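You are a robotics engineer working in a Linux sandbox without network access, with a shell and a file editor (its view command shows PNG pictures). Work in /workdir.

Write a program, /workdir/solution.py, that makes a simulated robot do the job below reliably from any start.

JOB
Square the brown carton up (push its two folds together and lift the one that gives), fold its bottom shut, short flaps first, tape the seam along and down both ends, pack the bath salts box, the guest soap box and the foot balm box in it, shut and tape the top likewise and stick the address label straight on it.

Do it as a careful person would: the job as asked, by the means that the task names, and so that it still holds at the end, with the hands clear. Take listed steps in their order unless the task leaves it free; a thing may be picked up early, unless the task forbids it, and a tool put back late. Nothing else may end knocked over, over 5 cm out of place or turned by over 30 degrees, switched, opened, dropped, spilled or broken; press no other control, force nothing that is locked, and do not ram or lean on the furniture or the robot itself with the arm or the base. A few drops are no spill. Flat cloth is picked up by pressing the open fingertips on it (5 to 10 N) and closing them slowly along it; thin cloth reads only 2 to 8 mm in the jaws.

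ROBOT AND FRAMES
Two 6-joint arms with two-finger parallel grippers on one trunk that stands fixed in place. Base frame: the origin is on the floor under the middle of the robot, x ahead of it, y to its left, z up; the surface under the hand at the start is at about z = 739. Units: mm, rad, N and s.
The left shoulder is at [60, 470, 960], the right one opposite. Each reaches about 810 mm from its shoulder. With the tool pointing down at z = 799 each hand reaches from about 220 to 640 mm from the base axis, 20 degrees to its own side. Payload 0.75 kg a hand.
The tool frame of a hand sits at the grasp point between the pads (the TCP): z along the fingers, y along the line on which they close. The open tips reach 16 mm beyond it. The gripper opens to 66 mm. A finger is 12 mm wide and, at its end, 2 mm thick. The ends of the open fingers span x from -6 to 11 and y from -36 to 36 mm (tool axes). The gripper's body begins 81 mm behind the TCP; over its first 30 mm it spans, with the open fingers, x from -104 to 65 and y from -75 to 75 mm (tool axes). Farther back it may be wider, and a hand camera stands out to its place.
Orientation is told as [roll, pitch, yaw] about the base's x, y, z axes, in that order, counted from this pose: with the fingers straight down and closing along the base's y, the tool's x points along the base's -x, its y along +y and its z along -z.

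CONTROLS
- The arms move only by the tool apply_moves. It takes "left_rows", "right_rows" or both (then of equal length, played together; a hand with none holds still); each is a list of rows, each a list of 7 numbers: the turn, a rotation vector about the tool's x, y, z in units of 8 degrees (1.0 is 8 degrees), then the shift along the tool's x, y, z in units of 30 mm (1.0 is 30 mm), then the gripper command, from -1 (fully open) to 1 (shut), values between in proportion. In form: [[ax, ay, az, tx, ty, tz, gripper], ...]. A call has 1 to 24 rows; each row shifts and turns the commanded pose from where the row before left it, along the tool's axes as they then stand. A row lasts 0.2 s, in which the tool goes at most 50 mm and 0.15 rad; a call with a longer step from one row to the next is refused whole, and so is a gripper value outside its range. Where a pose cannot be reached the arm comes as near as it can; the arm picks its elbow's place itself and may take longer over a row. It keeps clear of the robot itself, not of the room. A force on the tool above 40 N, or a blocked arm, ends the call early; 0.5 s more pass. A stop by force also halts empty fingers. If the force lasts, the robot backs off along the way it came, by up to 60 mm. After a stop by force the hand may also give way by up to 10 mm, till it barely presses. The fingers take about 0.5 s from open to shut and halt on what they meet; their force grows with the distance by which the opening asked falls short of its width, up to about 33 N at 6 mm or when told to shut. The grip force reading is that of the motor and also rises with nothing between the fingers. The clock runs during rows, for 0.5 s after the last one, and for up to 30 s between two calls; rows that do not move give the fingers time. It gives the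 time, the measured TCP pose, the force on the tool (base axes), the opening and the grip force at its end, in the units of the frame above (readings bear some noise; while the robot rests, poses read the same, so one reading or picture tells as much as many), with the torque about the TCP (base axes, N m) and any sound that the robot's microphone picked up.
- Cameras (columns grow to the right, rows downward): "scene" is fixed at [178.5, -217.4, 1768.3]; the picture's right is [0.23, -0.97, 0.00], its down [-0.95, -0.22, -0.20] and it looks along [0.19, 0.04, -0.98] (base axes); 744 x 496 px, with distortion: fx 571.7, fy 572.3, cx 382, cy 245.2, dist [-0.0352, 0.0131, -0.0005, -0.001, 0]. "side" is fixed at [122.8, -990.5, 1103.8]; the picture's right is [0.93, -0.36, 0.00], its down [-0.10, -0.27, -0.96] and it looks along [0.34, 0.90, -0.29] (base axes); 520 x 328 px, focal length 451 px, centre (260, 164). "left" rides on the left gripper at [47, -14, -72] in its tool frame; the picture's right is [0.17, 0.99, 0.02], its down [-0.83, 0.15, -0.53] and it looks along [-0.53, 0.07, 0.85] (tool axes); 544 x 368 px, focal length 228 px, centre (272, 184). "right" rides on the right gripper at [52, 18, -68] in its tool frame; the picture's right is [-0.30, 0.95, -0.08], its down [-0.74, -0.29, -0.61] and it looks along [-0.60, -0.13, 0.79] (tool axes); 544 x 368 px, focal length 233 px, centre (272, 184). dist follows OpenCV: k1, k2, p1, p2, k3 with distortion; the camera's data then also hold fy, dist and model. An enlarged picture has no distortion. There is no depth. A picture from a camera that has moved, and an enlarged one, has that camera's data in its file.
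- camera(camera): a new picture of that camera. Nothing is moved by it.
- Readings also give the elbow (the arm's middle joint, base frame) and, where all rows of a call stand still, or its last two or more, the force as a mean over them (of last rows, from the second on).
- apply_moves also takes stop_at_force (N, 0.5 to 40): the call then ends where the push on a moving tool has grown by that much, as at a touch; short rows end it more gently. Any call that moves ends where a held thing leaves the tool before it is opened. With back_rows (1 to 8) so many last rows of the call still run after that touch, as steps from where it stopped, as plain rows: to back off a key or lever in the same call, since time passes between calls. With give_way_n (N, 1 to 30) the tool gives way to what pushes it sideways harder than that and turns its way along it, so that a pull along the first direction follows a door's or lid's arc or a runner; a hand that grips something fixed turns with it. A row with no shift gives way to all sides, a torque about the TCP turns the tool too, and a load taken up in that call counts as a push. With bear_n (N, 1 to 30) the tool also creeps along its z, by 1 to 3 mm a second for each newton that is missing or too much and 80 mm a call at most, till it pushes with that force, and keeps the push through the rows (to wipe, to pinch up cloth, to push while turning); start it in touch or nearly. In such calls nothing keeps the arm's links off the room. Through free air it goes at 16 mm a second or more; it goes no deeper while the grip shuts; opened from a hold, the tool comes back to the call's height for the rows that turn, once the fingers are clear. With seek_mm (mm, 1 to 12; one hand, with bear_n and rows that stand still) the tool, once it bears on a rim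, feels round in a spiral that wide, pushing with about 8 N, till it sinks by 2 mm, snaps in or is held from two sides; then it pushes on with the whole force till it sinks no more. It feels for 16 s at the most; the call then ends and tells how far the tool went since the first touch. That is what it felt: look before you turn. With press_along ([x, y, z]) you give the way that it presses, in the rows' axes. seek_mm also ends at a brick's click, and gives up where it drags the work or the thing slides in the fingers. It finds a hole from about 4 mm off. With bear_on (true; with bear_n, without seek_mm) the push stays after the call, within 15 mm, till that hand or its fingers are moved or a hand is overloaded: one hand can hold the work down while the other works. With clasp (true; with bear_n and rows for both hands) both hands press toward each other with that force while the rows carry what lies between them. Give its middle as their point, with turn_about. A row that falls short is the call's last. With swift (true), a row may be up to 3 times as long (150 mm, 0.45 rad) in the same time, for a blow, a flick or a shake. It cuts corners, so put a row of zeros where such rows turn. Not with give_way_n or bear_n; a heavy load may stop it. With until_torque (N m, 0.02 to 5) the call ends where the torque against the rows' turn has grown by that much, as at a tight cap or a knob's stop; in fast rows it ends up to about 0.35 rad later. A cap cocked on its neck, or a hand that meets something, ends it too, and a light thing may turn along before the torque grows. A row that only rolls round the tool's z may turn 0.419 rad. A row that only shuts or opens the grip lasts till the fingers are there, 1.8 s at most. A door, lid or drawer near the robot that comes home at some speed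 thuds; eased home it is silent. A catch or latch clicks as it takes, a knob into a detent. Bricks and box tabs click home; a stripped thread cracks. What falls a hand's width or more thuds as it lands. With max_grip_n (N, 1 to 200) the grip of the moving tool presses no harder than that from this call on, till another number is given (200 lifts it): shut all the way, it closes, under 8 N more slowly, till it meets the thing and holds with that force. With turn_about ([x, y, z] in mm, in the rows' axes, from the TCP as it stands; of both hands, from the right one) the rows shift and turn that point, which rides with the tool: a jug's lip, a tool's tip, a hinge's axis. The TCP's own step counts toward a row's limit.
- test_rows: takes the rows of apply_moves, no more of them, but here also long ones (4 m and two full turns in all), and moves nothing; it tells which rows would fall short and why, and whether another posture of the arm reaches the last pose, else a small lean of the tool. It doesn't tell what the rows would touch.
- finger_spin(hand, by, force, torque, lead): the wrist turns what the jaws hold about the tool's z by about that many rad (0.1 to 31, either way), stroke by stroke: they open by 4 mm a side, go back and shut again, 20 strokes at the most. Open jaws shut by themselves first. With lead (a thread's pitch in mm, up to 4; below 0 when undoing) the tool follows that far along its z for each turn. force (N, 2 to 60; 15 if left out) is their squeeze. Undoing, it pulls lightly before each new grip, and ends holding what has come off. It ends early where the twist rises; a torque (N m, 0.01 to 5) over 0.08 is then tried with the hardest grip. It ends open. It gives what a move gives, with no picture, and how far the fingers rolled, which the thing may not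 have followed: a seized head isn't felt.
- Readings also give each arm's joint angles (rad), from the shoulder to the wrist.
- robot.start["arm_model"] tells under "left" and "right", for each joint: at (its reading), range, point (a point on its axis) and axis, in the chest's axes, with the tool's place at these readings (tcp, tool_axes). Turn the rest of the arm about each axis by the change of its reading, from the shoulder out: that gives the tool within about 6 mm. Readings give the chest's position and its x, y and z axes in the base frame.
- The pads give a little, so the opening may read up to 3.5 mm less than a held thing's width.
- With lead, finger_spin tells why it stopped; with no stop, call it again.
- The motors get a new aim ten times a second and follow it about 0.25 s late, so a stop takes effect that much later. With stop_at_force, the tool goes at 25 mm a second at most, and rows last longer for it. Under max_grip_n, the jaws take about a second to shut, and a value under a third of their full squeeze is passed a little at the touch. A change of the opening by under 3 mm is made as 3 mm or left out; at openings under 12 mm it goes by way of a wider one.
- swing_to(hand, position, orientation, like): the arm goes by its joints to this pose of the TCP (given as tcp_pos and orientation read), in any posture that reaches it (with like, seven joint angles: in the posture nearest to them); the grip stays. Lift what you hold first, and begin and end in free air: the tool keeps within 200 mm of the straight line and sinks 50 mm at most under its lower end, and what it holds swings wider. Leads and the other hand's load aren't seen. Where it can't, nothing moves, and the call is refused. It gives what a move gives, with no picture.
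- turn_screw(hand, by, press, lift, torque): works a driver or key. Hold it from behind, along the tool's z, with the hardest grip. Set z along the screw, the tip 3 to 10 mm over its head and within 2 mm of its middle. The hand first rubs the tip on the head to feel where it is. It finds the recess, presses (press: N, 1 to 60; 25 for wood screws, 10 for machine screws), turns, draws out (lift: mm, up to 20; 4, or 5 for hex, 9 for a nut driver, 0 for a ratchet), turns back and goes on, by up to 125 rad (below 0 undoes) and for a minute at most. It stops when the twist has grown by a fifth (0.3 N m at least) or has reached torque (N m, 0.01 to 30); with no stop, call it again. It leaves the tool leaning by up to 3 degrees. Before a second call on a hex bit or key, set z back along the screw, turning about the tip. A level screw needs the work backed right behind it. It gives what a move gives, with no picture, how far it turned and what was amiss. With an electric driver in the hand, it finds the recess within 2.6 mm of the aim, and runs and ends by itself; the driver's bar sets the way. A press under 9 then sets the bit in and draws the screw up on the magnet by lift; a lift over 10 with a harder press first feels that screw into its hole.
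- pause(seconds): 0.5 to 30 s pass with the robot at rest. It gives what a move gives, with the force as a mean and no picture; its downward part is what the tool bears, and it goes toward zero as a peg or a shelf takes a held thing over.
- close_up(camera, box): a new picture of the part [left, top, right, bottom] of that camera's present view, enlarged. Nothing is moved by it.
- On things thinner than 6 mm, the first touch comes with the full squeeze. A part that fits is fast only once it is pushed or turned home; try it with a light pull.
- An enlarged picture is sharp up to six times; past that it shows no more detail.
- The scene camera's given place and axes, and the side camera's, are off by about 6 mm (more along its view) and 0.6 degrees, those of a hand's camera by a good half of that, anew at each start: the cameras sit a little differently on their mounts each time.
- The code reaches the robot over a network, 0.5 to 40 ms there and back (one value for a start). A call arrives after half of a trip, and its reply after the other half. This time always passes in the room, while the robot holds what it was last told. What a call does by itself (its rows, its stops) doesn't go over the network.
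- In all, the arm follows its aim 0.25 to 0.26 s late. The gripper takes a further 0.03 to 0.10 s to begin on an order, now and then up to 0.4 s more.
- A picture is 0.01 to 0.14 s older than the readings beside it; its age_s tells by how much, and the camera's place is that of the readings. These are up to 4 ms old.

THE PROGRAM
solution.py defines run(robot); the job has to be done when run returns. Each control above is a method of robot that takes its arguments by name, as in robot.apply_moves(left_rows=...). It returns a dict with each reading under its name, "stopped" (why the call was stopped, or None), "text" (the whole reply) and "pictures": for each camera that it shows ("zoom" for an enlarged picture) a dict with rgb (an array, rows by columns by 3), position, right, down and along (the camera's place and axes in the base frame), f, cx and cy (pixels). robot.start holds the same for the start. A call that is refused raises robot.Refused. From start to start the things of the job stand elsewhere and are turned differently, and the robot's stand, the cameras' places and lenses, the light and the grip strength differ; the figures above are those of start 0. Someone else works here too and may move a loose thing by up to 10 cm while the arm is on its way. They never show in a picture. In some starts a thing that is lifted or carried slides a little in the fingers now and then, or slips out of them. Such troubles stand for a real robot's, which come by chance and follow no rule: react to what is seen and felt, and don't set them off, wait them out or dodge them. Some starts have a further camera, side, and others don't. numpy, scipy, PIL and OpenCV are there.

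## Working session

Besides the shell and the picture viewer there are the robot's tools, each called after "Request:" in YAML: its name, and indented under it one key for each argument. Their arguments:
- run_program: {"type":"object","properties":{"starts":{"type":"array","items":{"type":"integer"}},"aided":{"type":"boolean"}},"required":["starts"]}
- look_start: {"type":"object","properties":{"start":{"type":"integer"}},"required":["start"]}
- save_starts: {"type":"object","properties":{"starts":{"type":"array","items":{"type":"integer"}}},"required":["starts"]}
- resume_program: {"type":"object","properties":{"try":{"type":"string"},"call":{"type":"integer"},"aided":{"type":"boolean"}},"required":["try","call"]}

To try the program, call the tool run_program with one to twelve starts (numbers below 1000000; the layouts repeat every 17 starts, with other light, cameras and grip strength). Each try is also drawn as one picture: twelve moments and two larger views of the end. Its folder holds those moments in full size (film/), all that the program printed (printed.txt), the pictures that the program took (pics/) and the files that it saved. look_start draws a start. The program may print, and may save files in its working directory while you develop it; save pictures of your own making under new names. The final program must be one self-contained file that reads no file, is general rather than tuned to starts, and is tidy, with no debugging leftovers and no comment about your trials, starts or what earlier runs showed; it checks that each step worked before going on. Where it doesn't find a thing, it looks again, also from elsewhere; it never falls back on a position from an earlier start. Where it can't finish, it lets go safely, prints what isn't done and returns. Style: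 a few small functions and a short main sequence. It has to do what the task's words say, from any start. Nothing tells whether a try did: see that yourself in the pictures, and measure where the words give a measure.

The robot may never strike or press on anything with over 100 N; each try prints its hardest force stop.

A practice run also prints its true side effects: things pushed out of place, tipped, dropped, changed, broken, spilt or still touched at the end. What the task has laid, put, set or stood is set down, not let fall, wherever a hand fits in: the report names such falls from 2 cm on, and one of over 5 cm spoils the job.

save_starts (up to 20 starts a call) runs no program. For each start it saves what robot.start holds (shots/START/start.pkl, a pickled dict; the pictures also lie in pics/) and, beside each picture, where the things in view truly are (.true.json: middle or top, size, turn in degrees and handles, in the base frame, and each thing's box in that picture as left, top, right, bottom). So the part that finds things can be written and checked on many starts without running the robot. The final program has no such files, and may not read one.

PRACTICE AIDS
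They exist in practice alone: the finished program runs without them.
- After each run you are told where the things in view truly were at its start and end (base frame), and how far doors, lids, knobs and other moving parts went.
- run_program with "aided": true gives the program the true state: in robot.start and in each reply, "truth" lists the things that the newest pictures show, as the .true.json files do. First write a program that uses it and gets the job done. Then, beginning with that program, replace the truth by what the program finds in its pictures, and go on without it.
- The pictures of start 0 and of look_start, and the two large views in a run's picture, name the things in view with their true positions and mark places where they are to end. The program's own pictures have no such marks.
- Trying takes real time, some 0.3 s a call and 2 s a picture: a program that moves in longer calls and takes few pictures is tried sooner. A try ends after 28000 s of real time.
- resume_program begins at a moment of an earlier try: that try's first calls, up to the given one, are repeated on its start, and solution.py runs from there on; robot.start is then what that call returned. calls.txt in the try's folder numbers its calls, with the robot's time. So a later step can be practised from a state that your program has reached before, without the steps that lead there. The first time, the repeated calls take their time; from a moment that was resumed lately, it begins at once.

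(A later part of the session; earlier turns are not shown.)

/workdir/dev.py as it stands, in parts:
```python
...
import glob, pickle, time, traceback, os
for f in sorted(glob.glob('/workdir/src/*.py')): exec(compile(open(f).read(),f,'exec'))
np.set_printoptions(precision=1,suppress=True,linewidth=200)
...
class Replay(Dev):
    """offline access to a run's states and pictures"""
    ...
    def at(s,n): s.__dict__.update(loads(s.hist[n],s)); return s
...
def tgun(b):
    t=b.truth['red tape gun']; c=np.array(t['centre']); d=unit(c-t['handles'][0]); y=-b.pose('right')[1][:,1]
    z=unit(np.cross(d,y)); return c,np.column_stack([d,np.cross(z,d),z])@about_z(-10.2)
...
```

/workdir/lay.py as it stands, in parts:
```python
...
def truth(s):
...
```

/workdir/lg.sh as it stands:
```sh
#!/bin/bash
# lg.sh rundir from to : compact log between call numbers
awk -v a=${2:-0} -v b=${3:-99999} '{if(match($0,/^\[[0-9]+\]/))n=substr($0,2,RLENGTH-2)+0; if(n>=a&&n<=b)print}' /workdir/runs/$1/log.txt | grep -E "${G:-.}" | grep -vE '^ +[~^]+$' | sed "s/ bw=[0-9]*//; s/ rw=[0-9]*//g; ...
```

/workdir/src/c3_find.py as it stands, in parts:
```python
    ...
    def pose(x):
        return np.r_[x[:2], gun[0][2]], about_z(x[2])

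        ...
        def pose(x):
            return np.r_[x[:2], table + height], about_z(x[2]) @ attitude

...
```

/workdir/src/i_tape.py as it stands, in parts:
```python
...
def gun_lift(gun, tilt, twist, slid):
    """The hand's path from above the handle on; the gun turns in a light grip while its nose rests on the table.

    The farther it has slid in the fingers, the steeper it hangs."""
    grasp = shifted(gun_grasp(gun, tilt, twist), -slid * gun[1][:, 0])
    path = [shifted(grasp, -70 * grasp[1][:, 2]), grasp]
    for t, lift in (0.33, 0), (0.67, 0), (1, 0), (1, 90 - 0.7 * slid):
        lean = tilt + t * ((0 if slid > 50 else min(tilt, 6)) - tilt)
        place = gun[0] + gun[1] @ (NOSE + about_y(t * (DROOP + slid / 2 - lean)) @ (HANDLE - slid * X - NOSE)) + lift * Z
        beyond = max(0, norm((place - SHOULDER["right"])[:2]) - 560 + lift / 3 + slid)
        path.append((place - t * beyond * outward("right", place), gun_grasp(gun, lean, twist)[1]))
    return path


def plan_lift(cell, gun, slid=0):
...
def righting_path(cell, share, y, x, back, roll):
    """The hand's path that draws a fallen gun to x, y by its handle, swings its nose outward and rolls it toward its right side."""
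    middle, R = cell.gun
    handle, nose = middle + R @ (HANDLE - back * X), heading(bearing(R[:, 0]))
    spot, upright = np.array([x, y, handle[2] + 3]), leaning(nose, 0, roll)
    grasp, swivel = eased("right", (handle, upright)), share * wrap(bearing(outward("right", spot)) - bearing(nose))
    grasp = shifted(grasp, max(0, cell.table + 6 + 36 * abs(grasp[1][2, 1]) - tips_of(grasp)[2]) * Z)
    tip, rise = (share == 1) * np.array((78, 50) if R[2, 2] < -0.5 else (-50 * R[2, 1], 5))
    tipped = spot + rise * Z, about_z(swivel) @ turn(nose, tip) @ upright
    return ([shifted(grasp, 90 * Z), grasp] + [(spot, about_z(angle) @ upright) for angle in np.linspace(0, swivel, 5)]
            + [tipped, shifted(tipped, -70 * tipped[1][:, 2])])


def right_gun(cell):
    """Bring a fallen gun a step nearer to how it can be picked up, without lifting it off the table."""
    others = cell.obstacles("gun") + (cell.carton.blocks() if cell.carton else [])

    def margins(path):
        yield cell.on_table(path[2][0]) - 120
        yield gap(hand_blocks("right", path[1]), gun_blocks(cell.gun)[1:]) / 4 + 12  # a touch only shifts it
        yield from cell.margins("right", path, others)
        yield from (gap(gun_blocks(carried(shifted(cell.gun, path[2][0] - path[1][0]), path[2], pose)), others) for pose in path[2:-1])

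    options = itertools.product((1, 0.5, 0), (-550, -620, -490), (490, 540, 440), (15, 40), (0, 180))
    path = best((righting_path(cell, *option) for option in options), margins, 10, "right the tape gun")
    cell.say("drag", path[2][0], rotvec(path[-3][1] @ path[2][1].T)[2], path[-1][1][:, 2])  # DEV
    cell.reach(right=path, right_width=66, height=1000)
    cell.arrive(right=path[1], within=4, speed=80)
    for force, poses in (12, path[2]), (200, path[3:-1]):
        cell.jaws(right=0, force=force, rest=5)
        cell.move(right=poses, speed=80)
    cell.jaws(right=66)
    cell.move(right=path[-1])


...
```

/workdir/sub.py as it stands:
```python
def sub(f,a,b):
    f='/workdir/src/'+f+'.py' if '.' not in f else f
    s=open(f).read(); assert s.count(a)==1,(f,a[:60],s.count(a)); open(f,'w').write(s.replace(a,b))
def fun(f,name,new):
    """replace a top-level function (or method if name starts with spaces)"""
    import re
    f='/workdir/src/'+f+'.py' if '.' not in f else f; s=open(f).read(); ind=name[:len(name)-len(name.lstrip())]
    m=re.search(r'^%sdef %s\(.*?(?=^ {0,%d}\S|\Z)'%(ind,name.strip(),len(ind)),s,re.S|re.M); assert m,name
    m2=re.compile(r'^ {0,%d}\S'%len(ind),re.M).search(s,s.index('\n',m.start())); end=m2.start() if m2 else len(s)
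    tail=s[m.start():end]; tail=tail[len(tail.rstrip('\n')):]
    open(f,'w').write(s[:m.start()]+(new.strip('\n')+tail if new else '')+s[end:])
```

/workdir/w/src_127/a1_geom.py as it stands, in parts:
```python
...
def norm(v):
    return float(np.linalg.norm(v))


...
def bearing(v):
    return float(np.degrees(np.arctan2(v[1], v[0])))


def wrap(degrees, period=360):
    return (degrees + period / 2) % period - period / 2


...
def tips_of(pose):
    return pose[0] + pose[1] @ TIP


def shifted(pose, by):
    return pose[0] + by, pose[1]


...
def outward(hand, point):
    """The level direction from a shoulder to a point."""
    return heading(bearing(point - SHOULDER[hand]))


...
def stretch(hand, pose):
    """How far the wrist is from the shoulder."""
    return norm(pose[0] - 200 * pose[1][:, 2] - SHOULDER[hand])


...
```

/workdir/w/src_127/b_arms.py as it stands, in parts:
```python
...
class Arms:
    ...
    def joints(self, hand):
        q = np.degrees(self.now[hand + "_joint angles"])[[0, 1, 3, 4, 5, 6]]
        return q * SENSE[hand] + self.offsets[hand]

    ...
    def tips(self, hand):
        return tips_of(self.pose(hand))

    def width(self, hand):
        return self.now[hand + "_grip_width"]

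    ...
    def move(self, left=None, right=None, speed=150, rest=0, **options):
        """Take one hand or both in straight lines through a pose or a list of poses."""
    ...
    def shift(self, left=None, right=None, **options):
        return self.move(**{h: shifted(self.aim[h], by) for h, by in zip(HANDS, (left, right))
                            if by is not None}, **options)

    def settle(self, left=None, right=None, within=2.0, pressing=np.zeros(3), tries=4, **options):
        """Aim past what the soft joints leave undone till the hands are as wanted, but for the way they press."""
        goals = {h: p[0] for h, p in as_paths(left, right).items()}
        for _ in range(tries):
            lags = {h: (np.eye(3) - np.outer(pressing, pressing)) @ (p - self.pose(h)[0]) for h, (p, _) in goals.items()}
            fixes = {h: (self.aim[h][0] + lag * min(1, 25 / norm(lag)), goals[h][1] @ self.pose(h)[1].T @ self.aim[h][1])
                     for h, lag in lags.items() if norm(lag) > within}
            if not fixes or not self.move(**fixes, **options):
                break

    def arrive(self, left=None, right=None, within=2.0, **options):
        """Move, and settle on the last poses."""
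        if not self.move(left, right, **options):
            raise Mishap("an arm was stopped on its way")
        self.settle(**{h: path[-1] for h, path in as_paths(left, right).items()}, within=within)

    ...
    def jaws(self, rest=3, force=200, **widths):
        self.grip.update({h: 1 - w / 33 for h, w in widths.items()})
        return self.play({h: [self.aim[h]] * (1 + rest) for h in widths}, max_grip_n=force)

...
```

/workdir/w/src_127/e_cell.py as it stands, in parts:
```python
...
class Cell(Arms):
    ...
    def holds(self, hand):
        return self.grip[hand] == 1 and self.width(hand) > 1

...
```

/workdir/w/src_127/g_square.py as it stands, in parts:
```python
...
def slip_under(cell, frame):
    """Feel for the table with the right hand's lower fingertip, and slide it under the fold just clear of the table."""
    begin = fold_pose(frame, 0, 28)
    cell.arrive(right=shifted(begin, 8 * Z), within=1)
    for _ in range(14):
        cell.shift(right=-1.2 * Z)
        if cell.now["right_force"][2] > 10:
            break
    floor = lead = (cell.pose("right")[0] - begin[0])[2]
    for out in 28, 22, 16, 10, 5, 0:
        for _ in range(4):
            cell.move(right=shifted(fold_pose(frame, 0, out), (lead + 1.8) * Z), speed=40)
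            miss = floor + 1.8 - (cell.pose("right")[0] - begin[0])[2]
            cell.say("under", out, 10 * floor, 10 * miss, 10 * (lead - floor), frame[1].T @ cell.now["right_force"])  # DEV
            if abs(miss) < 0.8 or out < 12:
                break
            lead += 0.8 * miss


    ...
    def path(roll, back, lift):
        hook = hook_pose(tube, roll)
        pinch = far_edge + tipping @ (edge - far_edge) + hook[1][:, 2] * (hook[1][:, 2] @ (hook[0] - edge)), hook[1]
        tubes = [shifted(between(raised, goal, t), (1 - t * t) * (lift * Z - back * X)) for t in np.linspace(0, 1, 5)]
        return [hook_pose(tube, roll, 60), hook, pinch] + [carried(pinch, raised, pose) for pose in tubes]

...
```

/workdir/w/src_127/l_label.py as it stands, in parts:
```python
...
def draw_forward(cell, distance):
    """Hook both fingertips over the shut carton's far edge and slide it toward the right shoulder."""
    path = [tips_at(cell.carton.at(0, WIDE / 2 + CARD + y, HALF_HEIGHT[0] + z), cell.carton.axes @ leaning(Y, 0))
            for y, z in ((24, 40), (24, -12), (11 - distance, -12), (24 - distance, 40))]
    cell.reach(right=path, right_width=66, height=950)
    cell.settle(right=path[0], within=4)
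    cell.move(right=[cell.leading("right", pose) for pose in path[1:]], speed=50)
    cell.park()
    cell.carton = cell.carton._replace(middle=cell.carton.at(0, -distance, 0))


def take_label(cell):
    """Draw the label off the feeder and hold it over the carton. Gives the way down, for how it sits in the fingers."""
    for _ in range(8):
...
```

```bash
cd /workdir && export OMP_NUM_THREADS=1 && tail -n 12 runs/130_start25/log.txt | cut -c1-220; tail -n 5 runs/130_start18/log.txt | cut -c1-220; cat > w/tr.py <<'E'
import sys; sys.path[:0]=['/workdir']
from dev import *
for a in sys.argv[1:]:
  d,n0,n1=a.split(':'); r=Replay(d.replace('_','_start')); print(d)
  for n in range(int(n0),int(n1)):
    r.at(n); T=r.truth.get('red tape gun',{}); print(n,r.tips('right').astype(int),(tips_of(r.aim['right'])-r.tips('right')).astype(int),r.pose('right')[1][:,2],round(bearing(r.pose('right')[1][:,1])),r.width('right'),np.array(r.now['right_force']).astype(int),T.get('n')==n and (T['centre'],T['yaw'],T.get('tilt')))
E
python3 w/tr.py 130_18:71:79 130_22:102:109 130_20:91:100 130_27:167:174
```

```text
       ~~~~~~~~~^^^^^^^^^^^^^^^^^^^^^^^^^^^^
  File "/workdir/dev.py", line 47, in move
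    if not f or not s.truth or not getattr(s,'tracing',1): return Arms.move(s,left,right,rest=rest,**kw)
                                                                  ~~~~~~~~~^^^^^^^^^^^^^^^^^^^^^^^^^^^^^
  File "/workdir/src/b_arms.py", line 94, in move
    return self.play({h: w[1:] + w[-1:] * rest for h, w in ways.items()}, **options)
           ~~~~~~~~~^^^^^^^^^^^^^^^^^^^^^^^^^^^^^^^^^^^^^^^^^^^^^^^^^^^^^^^^^^^^^^^^
  File "/workdir/src/b_arms.py", line 78, in play
    raise Mishap("a thing slipped out of the fingers")
dev.Mishap: a thing slipped out of the fingers

[56] END t 106.8 real 116.0
  File "/workdir/src/b_arms.py", line 78, in play
    raise Mishap("a thing slipped out of the fingers")
dev.Mishap: a thing slipped out of the fingers

[120] END t 283.8 real 318.6
130_18
71 [ 289 -740 1019] [0 0 0] [-0.  0. -1.] 90 66.0 [0 1 0] ([340.0, -473.0, 775.0], -3.0, 90)
72 [ 258 -449  853] [ 2 -2  0] [ 0.  0. -1.] 77 66.0 [1 0 3] ([340.0, -473.0, 775.0], -3.0, 90)
73 [ 260 -451  764] [ 0  0 -1] [ 0.  0. -1.] 78 66.0 [0 0 2] ([340.0, -473.0, 775.0], -3.0, 90)
74 [ 259 -451  763] [ 1 -1  0] [ 0.  0. -1.] 77 0.0 [1 0 5] ([339.0, -473.0, 775.0], -3.0, 90)
75 [ 259 -452  763] [0 0 0] [-0. -0. -1.] 79 0.0 [0 0 8] ([340.0, -473.0, 775.0], -3.0, 90)
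76 [ 259 -452  763] [0 0 0] [-0.  0. -1.] 79 0.0 [-2  0  9] ([340.0, -473.0, 775.0], -3.0, 90)
77 [ 261 -454  764] [0 0 0] [-0.1  0.  -1. ] 80 0.3 [0 0 8] ([341.0, -474.0, 775.0], -2.0, 90)
78 [ 262 -455  764] [-1  0  0] [-0.1  0.  -1. ] 79 66.0 [0 0 1] ([340.0, -472.0, 775.0], -4.0, 90)
130_22
102 [ 757 -472  836] [0 0 4] [ 0.6 -0.  -0.8] 60 66.1 [-12   0   0] ([693.0, -424.0, 783.0], 144.0, 90)
103 [ 767 -477  776] [-10   5 -25] [ 0.6 -0.  -0.8] 58 66.1 [-10  -1  19] ([693.0, -424.0, 783.0], 144.0, 90)
104 [ 768 -478  776] [-20  10 -48] [ 0.6 -0.  -0.8] 58 66.1 [ 9 -3 29] ([693.0, -424.0, 783.0], 144.0, 90)
105 [ 767 -478  775] [-29  16 -70] [ 0.6 -0.  -0.8] 57 66.1 [ 4 -3 35] ([693.0, -424.0, 783.0], 144.0, 90)
106 [ 767 -478  776] [0 0 0] [ 0.6 -0.  -0.8] 58 66.1 [-10   0   1] ([693.0, -424.0, 783.0], 144.0, 90)
107 [ 769 -485  779] [-2  6 -2] [ 0.6 -0.  -0.8] 57 0.0 [5 0 2] ([695.0, -420.0, 783.0], 152.0, 90)
108 [ 494 -548  756] [-6  0 -2] [ 0. -0. -1.] 54 0.0 [ 7  0 -3] ([691.0, -420.0, 783.0], 152.0, 90)
130_20
91 [ 560 -567  818] [-2  0  0] [ 0. -0. -1.] -137 65.7 [-7  1  0] ([607.0, -584.0, 769.0], -47.0, 0)
92 [ 560 -567  818] [-2  0  0] [ 0. -0. -1.] -137 65.7 [-7  1  0] ([607.0, -584.0, 769.0], -47.0, 0)
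93 [ 559 -567  751] [-1  0 -3] [ 0. -0. -1.] -137 65.7 [0 0 1] ([607.0, -584.0, 769.0], -47.0, 0)
94 [ 556 -567  746] [ 0  0 -1] [-0.  0. -1.] -138 65.7 [-3  0  1] ([607.0, -584.0, 769.0], -47.0, 0)
95 [ 556 -567  745] [ 0  0 -1] [-0.  0. -1.] -138 22.1 [-3  0  1] ([606.0, -585.0, 769.0], -46.0, 0)
96 [ 597 -616  870] [3 0 4] [-0.  0. -1.] -137 22.4 [-11   3  -3] ([648.0, -633.0, 856.0], -46.0, 43)
97 [ 599 -617  870] [2 0 4] [-0.  0. -1.] -137 22.1 [ 2  0 -1] ([649.0, -633.0, 856.0], -47.0, 43)
98 [ 581 -611  879] [0 0 0] [-0.1  0.  -1. ] -137 22.1 [1 0 0] ([630.0, -628.0, 861.0], -49.0, 48)
99 [ 581 -611  876] [0 0 3] [-0.1  0.  -1. ] -137 65.7 [ 7 -1  1] ([548.0, -649.0, 769.0], -38.0, 0)
130_27
167 [ 612 -402  795] [-1  0  1] [ 0.3 -0.5 -0.8] 27 66.0 [-7 -2  1] ([591.0, -394.0, 762.0], 111.0, 3)
168 [ 612 -402  795] [-1  0  1] [ 0.3 -0.5 -0.8] 27 66.0 [-7 -2  1] ([591.0, -394.0, 762.0], 111.0, 3)
169 [ 638 -437  752] [ -6  -3 -11] [ 0.3 -0.5 -0.8] 31 66.0 [-6  0 12] ([599.0, -397.0, 762.0], 114.0, 4)
170 [ 639 -437  752] [-13  -6 -23] [ 0.3 -0.5 -0.8] 32 66.0 [ 2  3 24] ([599.0, -397.0, 762.0], 114.0, 4)
171 [ 639 -437  752] [-20  -8 -35] [ 0.3 -0.5 -0.8] 32 66.0 [ 4  2 32] ([599.0, -397.0, 762.0], 114.0, 4)
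172 [ 639 -436  752] [0 0 0] [ 0.3 -0.5 -0.8] 32 66.0 [-1  0  4] ([600.0, -397.0, 762.0], 114.0, 3)
173 [ 640 -438  753] [ 0  1 -1] [ 0.3 -0.5 -0.8] 32 25.7 [ 0 -1  2] ([600.0, -394.0, 762.0], 112.0, 3)
```

```bash
cd /workdir && export OMP_NUM_THREADS=1 && grep -H "passed its limit" runs/12[0-7]_*/log.txt | sed 's/runs.//; s/.log.txt//; s/STOP.*stopped in//; s/the force on the tool passed its limit//' | cut -c1-80; ls -d runs/12[0-7]_* | wc -l; grep "^\[98\]" runs/130_start20/log.txt; python3 - <<'E'
from dev import *
r=Replay('130_start20')
for n in (96,97,98): r.at(n); print(r.joints('right'),stretch('right',r.pose('right')))
r.at(90); p=plan_lift(r,r.gun); print([(x[0],stretch('right',x)) for x in p[-2:]])
E
```

```text
125_start69:[388]  row 2 (left hand):  at 40 N (the readings are from after the 
127_start76:[315]  row 2 (left hand):  at 40 N (the readings are from after the 
127_start90:[106]  row 2 (right hand):  at 40 N (the readings are from after the
127_start92:[508]  row 1 (right hand):  at 40 N (the readings are from after the
52
[98] STOP ['stopped in row 4 (right hand): the force on the tool passed its limit at 40 N (the readings are from after the stop); the commanded pose is now the measured one']
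[ -15.1   47.5   48.9   -0.1   84.8 -148. ] 573.8218909313716
[ -15.1   47.6   48.6   -0.1   84.7 -147.8] 574.371486545967
[ -15.1   47.1   48.    -0.1   90.5 -148.1] 575.2457897781946
[(array([ 600.7, -615.8,  891.1]), 575.1482355158589), (array([ 571.7, -608. ,  981.1]), 574.2814451786733)]
```

```bash
cd /workdir && export OMP_NUM_THREADS=1 && python3 - <<'E'
from sub import *
sub('i_tape','[:2]) - 560 + lift / 3 + slid)','[:2]) - 544 + lift / 3 + slid)')
sub('i_tape','return ([shifted(grasp, 90 * Z), grasp]','return ([shifted(grasp, -80 * grasp[1][:, 2]), grasp]')
sub('i_tape','wrap(bearing(outward("right", spot)) - bearing(nose))','wrap(bearing(outward("right", spot)) + 15 - bearing(nose))')
sub('i_tape','''    cell.arrive(right=path[1], within=4, speed=80)
    for force, poses in (12, path[2]), (200, path[3:-1]):
        cell.jaws(right=0, force=force, rest=5)
        cell.move(right=poses, speed=80)
    cell.jaws(right=66)
    cell.move(right=path[-1])
''','''    cell.settle(right=path[0], within=4)
    cell.arrive(right=path[1], within=4, speed=80)
    for force, poses in (12, path[2]), (200, path[3:-1]):
        if cell.jaws(right=0, force=force, rest=5) and cell.holds("right"):
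            cell.move(right=poses, speed=80)
    cell.jaws(right=66)
    cell.shift(right=-70 * cell.aim["right"][1][:, 2])
''')
sub('b_arms','''        for _ in range(tries):
            lags = {h: (np.eye(3) - np.outer(pressing, pressing)) @ (p - self.pose(h)[0]) for h, (p, _) in goals.items()}
            fixes = {h: (self.aim[h][0] + lag * min(1, 25 / norm(lag)), goals[h][1] @ self.pose(h)[1].T @ self.aim[h][1])
                     for h, lag in lags.items() if norm(lag) > within}
''','''        stuck = dict.fromkeys(goals, np.inf)
        for _ in range(tries):
            lags = {h: (np.eye(3) - np.outer(pressing, pressing)) @ (p - self.pose(h)[0]) for h, (p, _) in goals.items()}
            fixes = {h: (self.aim[h][0] + lag * min(1, 25 / norm(lag)), goals[h][1] @ self.pose(h)[1].T @ self.aim[h][1])
                     for h, lag in lags.items() if within < norm(lag) < stuck[h]}
            stuck = {h: max(12, 0.9 * norm(lag)) for h, lag in lags.items()}
''')
E
for a in "125_start69 378 392" "127_start76 305 320" "127_start92 495 515" "127_start92 268 312" "127_start92 690 730"; do echo "# $a"; ./lg.sh $a | grep -v "^ " | cut -c1-150; done
```

```text
# 125_start69 378 392
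[380] seen [413 -163 -48 92 0 0 0 0] [94] [412 -164 785]
[388] STOP ['stopped in row 2 (left hand): the force on the tool passed its limit at 40 N (the readings are from after the stop); the commanded pose i
[388] MISHAP move_box dev.Mishap: an arm was stopped on its way ['move_box' 'pick_box' 'arrive']
# 127_start76 305 320
[315] STOP ['stopped in row 2 (left hand): the force on the tool passed its limit at 40 N (the readings are from after the stop); the commanded pose i
# 127_start92 495 515
[508] STOP ['stopped in row 1 (right hand): the force on the tool passed its limit at 40 N (the readings are from after the stop); the commanded pose 
[515] MISHAP pack_box dev.Mishap: the bath salts box has got out of reach ['pack_box' 'pick_box' 'plan']
# 127_start92 268 312
[270] felt [42 0 -1]
[271] rip rip
[278] snap
[279] rip
[281] snap
[301] seen [396 -170 -45 89 90 90 90 90] [91] [394 -167 858]
[302] tape [-1 1 0 -0 -2 -2 -5 -47 -48 -48 -48 -47 -48 -48 -48 -48 -48 -47 -47 -47 -46]
[305] tape [-39 -39 -5 -3 -3]
[306] tape [-20 -19 -21 -21 -23]
[308] shown [np.float64(0666666666666666) np.float64(0) np.float64(1)]
[308] MISHAP shut_and_tape dev.Mishap: the tape does not cover the seam and both ends ['shut_and_tape']
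# 127_start92 690 730
[691] felt [36 -0 -4]
[692] rip rip rip
[699] rip
[701] snap
[720] seen [417 -164 -53 90 90 90 90 90] [85] [414 -163 783]
[721] tape [-1 -45 -44 -45 -46 -45 -46 -45 -44 -45 -46 -46 -45 -46 -46 -45 -45 -45 -44 -45 -45]
[724] tape [-1 -1 -1 1 1]
[725] tape [-18 -20 -17 -17 -18]
[727] shown [np.float64(0523809523809523) np.float64(0) np.float64(1)]
[727] MISHAP shut_and_tape dev.Mishap: the tape does not cover the seam and both ends ['shut_and_tape']
```

```bash
cd /workdir && export OMP_NUM_THREADS=1 && C=4 W=400 python3 w/vv.py 127_92:302 127_92:305 127_92:721 127_92:724 127_93:452 127_93:521 127_92:$(ls runs/127_start92/p0*.pkl | sed 's/.*p0//;s/.pkl//' | awk '$1<508' | tail -1) 127_92:$(ls runs/127_start92/p0*.pkl | sed 's/.*p0//;s/.pkl//' | awk '$1>508' | head -1); grep -E "MISHAP|== done|shown" runs/127_start93/log.txt | cut -c1-170 | sed 's/np.float64//g'; cat src/k_pack.py
```

```text
[50] == done 0 survey 
[289] == done 1 repeated [ 415. -175.  -50.]
[452] shown [(1.0), (1.0), (0.4)]
[452] MISHAP shut_and_tape dev.Mishap: the tape does not cover the seam and both ends ['shut_and_tape']
[521] shown [(1.0), (1.0), (0.4)]
[521] MISHAP shut_and_tape dev.Mishap: the tape does not cover the seam and both ends ['shut_and_tape']
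[594] shown [(1.0), (1.0), (1.0)]
[594] == done 2 seal 
[614] == done 3 turn_over [ 415. -165.  -50.]
[641] MISHAP pack_box dev.Mishap: a thing slipped out of the fingers ['pack_box', 'pick_box', 'move', 'move', 'play']
[742] == done 4 pack 
[894] shown [(1.0), (1.0), (1.0)]
[894] == done 5 seal 
[929] == done 6 stick_label 
[930] == done 7 return_gun 


# ---------------------------------------------------------------- packing

# For each box: where its bottom is let go (along, across, up), and how it is gripped (ahead of its middle, deep, tilt).
# The bath salts lie on the other two, so that the ends stay free for the short flaps to swing in.
STOWAGE = {"guest soap": ((-30, 25, 17), (10, 12, 25)),
           "foot balm": ((29, 24, 15), (10, 15, 25)),
           "bath salts": ((4, 6, 48), (15, 20, 15))}


def packing_grasp(name, box):
    (middle, R, half), (ahead, deep, tilt) = box, STOWAGE[name][1]
    return tips_at(middle + R @ [ahead, 0, half[2] - deep], leaning(R[:, 0], tilt))


def turned_away(box):
    """The same box with its x pointing away from the right shoulder."""
    return box[0], box[1] @ about_z(180 * (box[1][:, 0] @ outward("right", box[0]) < 0)), box[2]


def packing_margins(cell, name, box):
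    grasp = packing_grasp(name, turned_away(box))
    yield 592 - stretch("right", shifted(grasp, 110 * Z))
    yield gap(body_blocks("right", grasp), cell.solids["carton"]) - 18
    yield from cell.margins("right", [shifted(grasp, 110 * Z), grasp], cell.obstacles(name))


def stowing_path(carton, name, half):
    """The right hand's way down between the flaps with a box, leaning toward the middle."""
    along, across, up = STOWAGE[name][0]
    grasp, axes = packing_grasp(name, (*ORIGIN, half)), carton.axes @ about_y(-along / 5) @ about_z(90)
    return [carried(grasp, ORIGIN, (carton.at(along, y, z + half[2] - HALF_HEIGHT[0] - CARD / 2), axes))
            for y, z in ((0, 205), (across / 2, 160), (across, 115), (across, up))]


def is_packed(cell, name, let_go_inside=False):
    """Whether a box shows in the carton. A part of it will do, unless its colour is near that of the card."""
    carton, colour = keep_in_place(cell), BOXES[name][0]
    cell.solids["carton"], view = carton.blocks(), cell.eyes.around(carton.middle, 170)
    inside = view.pixels(carton.middle + np.mgrid[-90:91:2, -70:71:2, :1].T[0] @ carton.axes.T)
    if abs(colour[0] - BROWN[0]) > 90 and sample(view.mask(colour), inside).mean() > 0.012:
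        return True
    try:
        return (np.abs(carton.axes.T @ (cell.see_box(name)[0] - carton.middle))[:2] < [LONG / 2, WIDE / 2]).all()
    except Unseen:
        if let_go_inside:  # it is nowhere else, so glare or a wall hides it
            return True
        raise


def hand_over(cell, name):
    """Bring a box within the right hand's reach with the left one, which sets others aside if they take up the room."""
    spots = sorted(itertools.product(range(260, 520, 15), range(-10, 170, 15), range(-45, 31, 15)),
                   key=lambda s: norm(np.subtract(s, [335, 80, -15])))
    spots = [(x, y, bearing(outward("right", np.array([x, y, 0]))) + askew + end) for x, y, askew in spots for end in (0, 180)]
    for again in range(5):
        if min(packing_margins(cell, name, cell.solids[name][0])) > (-3 if again else 5):
            return
        if again:
            clear_boxes(cell, [block(cell.table * Z, np.eye(3), [300, 20, 0], [430, 150, 60])], name)
        with contextlib.suppress(NoRoom):
            move_box(cell, name, spots, [], lambda spot: packing_margins(cell, name, spot))
        cell.park("left")
        cell.see_box(name)
    raise Failed(f"the {name} box is out of reach")


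@persistent
def pack_box(cell, name):
    """Put a box in with the right hand; if that is stopped on the way, it takes the box back."""
    def plan(box):
        if min(packing_margins(cell, name, box)) < -9:
            raise Mishap(f"the {name} box has got out of reach")
        return [packing_grasp(name, turned_away(box))] * 2

    if is_packed(cell, name):
        return
    hand_over(cell, name)
    box, (grasp, _) = pick_box(cell, "right", name, plan)
    above, path = shifted(grasp, 200 * Z - 30 * outward("right", box[0])), stowing_path(cell.carton, name, box[2])
    cell.move(right=above)
    cell.reach(right=path, height=1030)
    cell.settle(right=path[0])
    cell.trace = lambda i: [cell.carton.axes.T @ (p - cell.carton.middle) + 52.4 * Z for p in (cell.tips("right"), np.array(cell.truth[name + " box"]["centre"]))] + [cell.truth[name + " box"].get("tilt"), cell.truth[name + " box"]["n"], cell.now["right_force"]]  # DEV
    if lowered := cell.move(right=[cell.leading("right", pose) for pose in path[1:]], speed=70):
        cell.jaws(right=min(cell.width("right") + 9, 66))
        cell.move(right=path[::-1], speed=100)
    else:
        cell.move(right=path[0], speed=100)
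        cell.reach(right=[above, grasp], height=1030)
        lower_box(cell, "right", grasp)
        cell.move(right=above)
    if not is_packed(cell, name, lowered):
        raise Mishap(f"the {name} box is not in the carton")


def pack(cell):
    for name in STOWAGE:
        pack_box(cell, name)
        cell.solids[name] = []
    cell.solids["carton"] = []Traceback (most recent call last):
  File "/workdir/w/vv.py", line 5, in <module>
    d,n=a.split(':'); ims.append(draw(getview(Replay(d.replace('_','_start')),int(n)),[])); cv2.putText(ims[-1],a,(5,25),0,0.9,(0,0,255),2)
                                      ~~~~~~~^^^^^^^^^^^^^^^^^^^^^^^^^^^^^^^^^^^^^^^^
  File "/workdir/dev.py", line 124, in getview
    r.at(n-1); E=r.eyes; r.n=n; E.arms=r; w=E.whole; v=E.look(cam); E.whole=w; return v
                                                       ~~~~~~^^^^^
  File "/workdir/src/c1_sight.py", line 160, in look
    picture = arms.call("camera", camera=camera)["pictures"][camera]
              ~~~~~~~~~^^^^^^^^^^^^^^^^^^^^^^^^^
  File "/workdir/dev.py", line 103, in call
    p=pickle.load(open(f'{s.d}/p{s.n:04d}.pkl','rb')); return {'pictures':{kw['camera']:p,'zoom':p}}
                  ~~~~^^^^^^^^^^^^^^^^^^^^^^^^^^^^^^
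FileNotFoundError: [Errno 2] No such file or directory: '/workdir/runs/127_start93/p0452.pkl'
```

View /workdir/w/a.png

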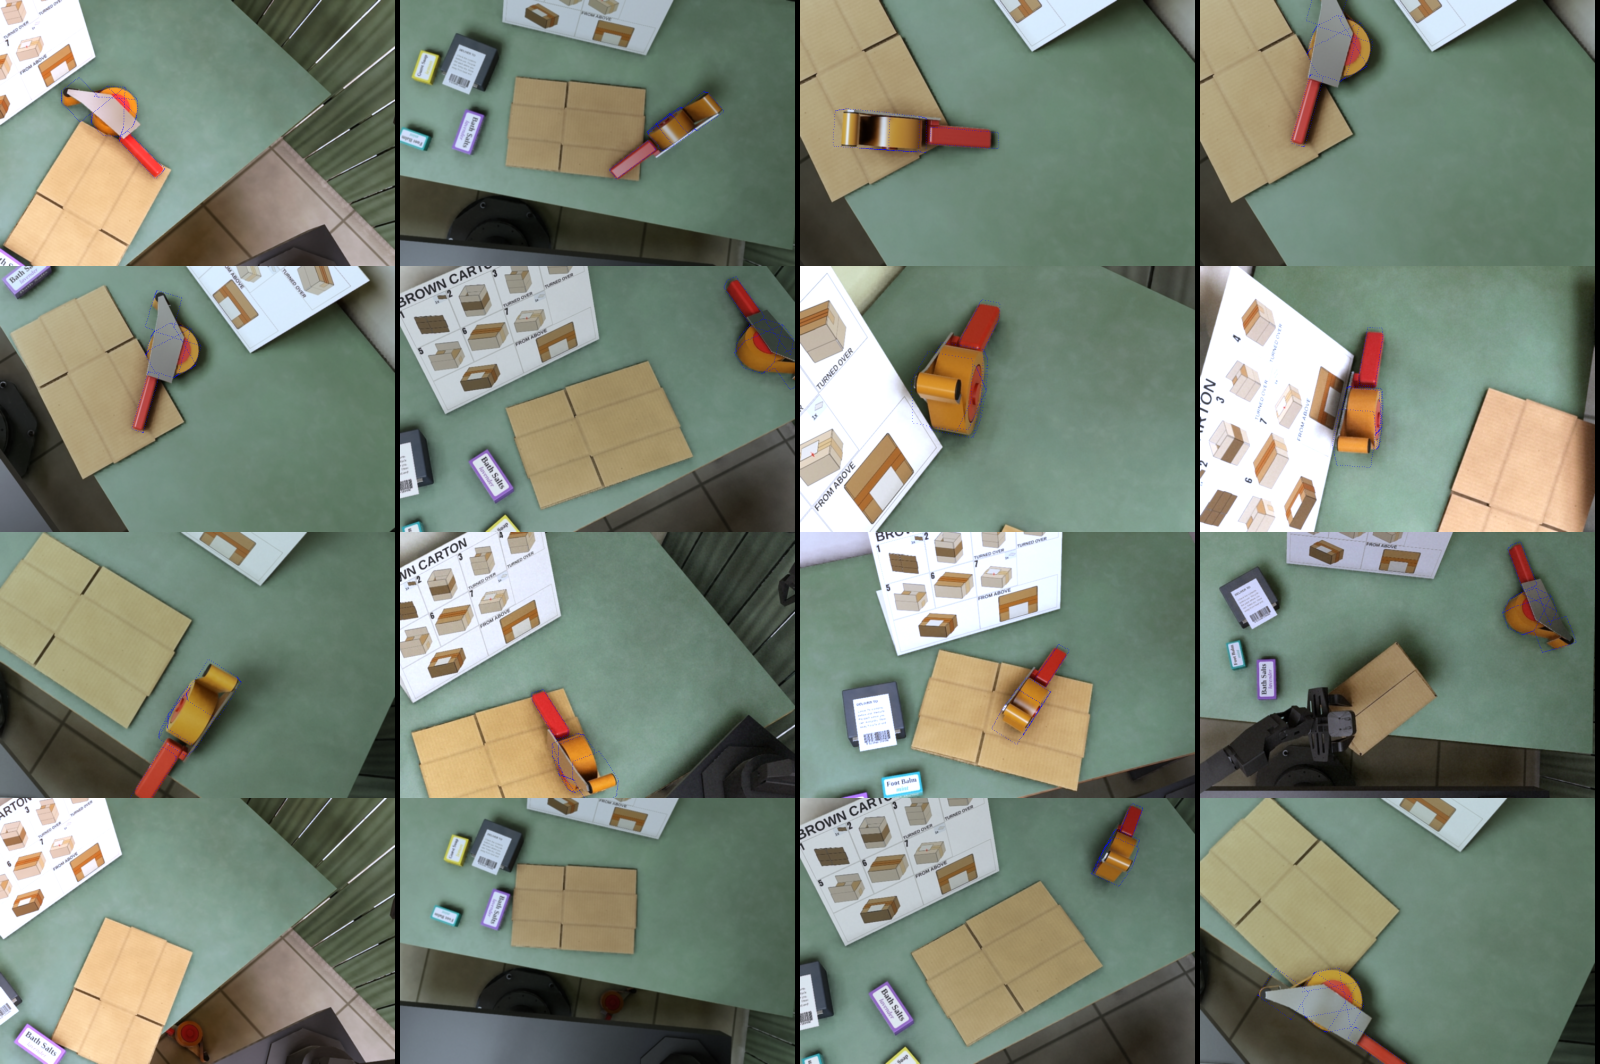

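```bash
cd /workdir && ls && wc -l src/*.py
```

```text
__pycache__
all.sh
build.py
dev.py
dry.py
ex.py
fitk.py
last.sh
lay.py
lg.sh
lib0.py
mont.py
pics
rm.py
rs.sh
runs
shots
solution.py
src
start0
sub.py
w
   195 src/a1_geom.py
    49 src/a2_solids.py
   217 src/b_arms.py
   183 src/c1_sight.py
    39 src/c2_carton.py
   227 src/c3_find.py
    67 src/d_calibrate.py
   141 src/e_cell.py
    93 src/f_boxes.py
   291 src/g_square.py
   233 src/h_flaps.py
   327 src/i_tape.py
   111 src/j_flip.py
   102 src/k_pack.py
   100 src/l_label.py
    31 src/m_main.py
  2406 total
```

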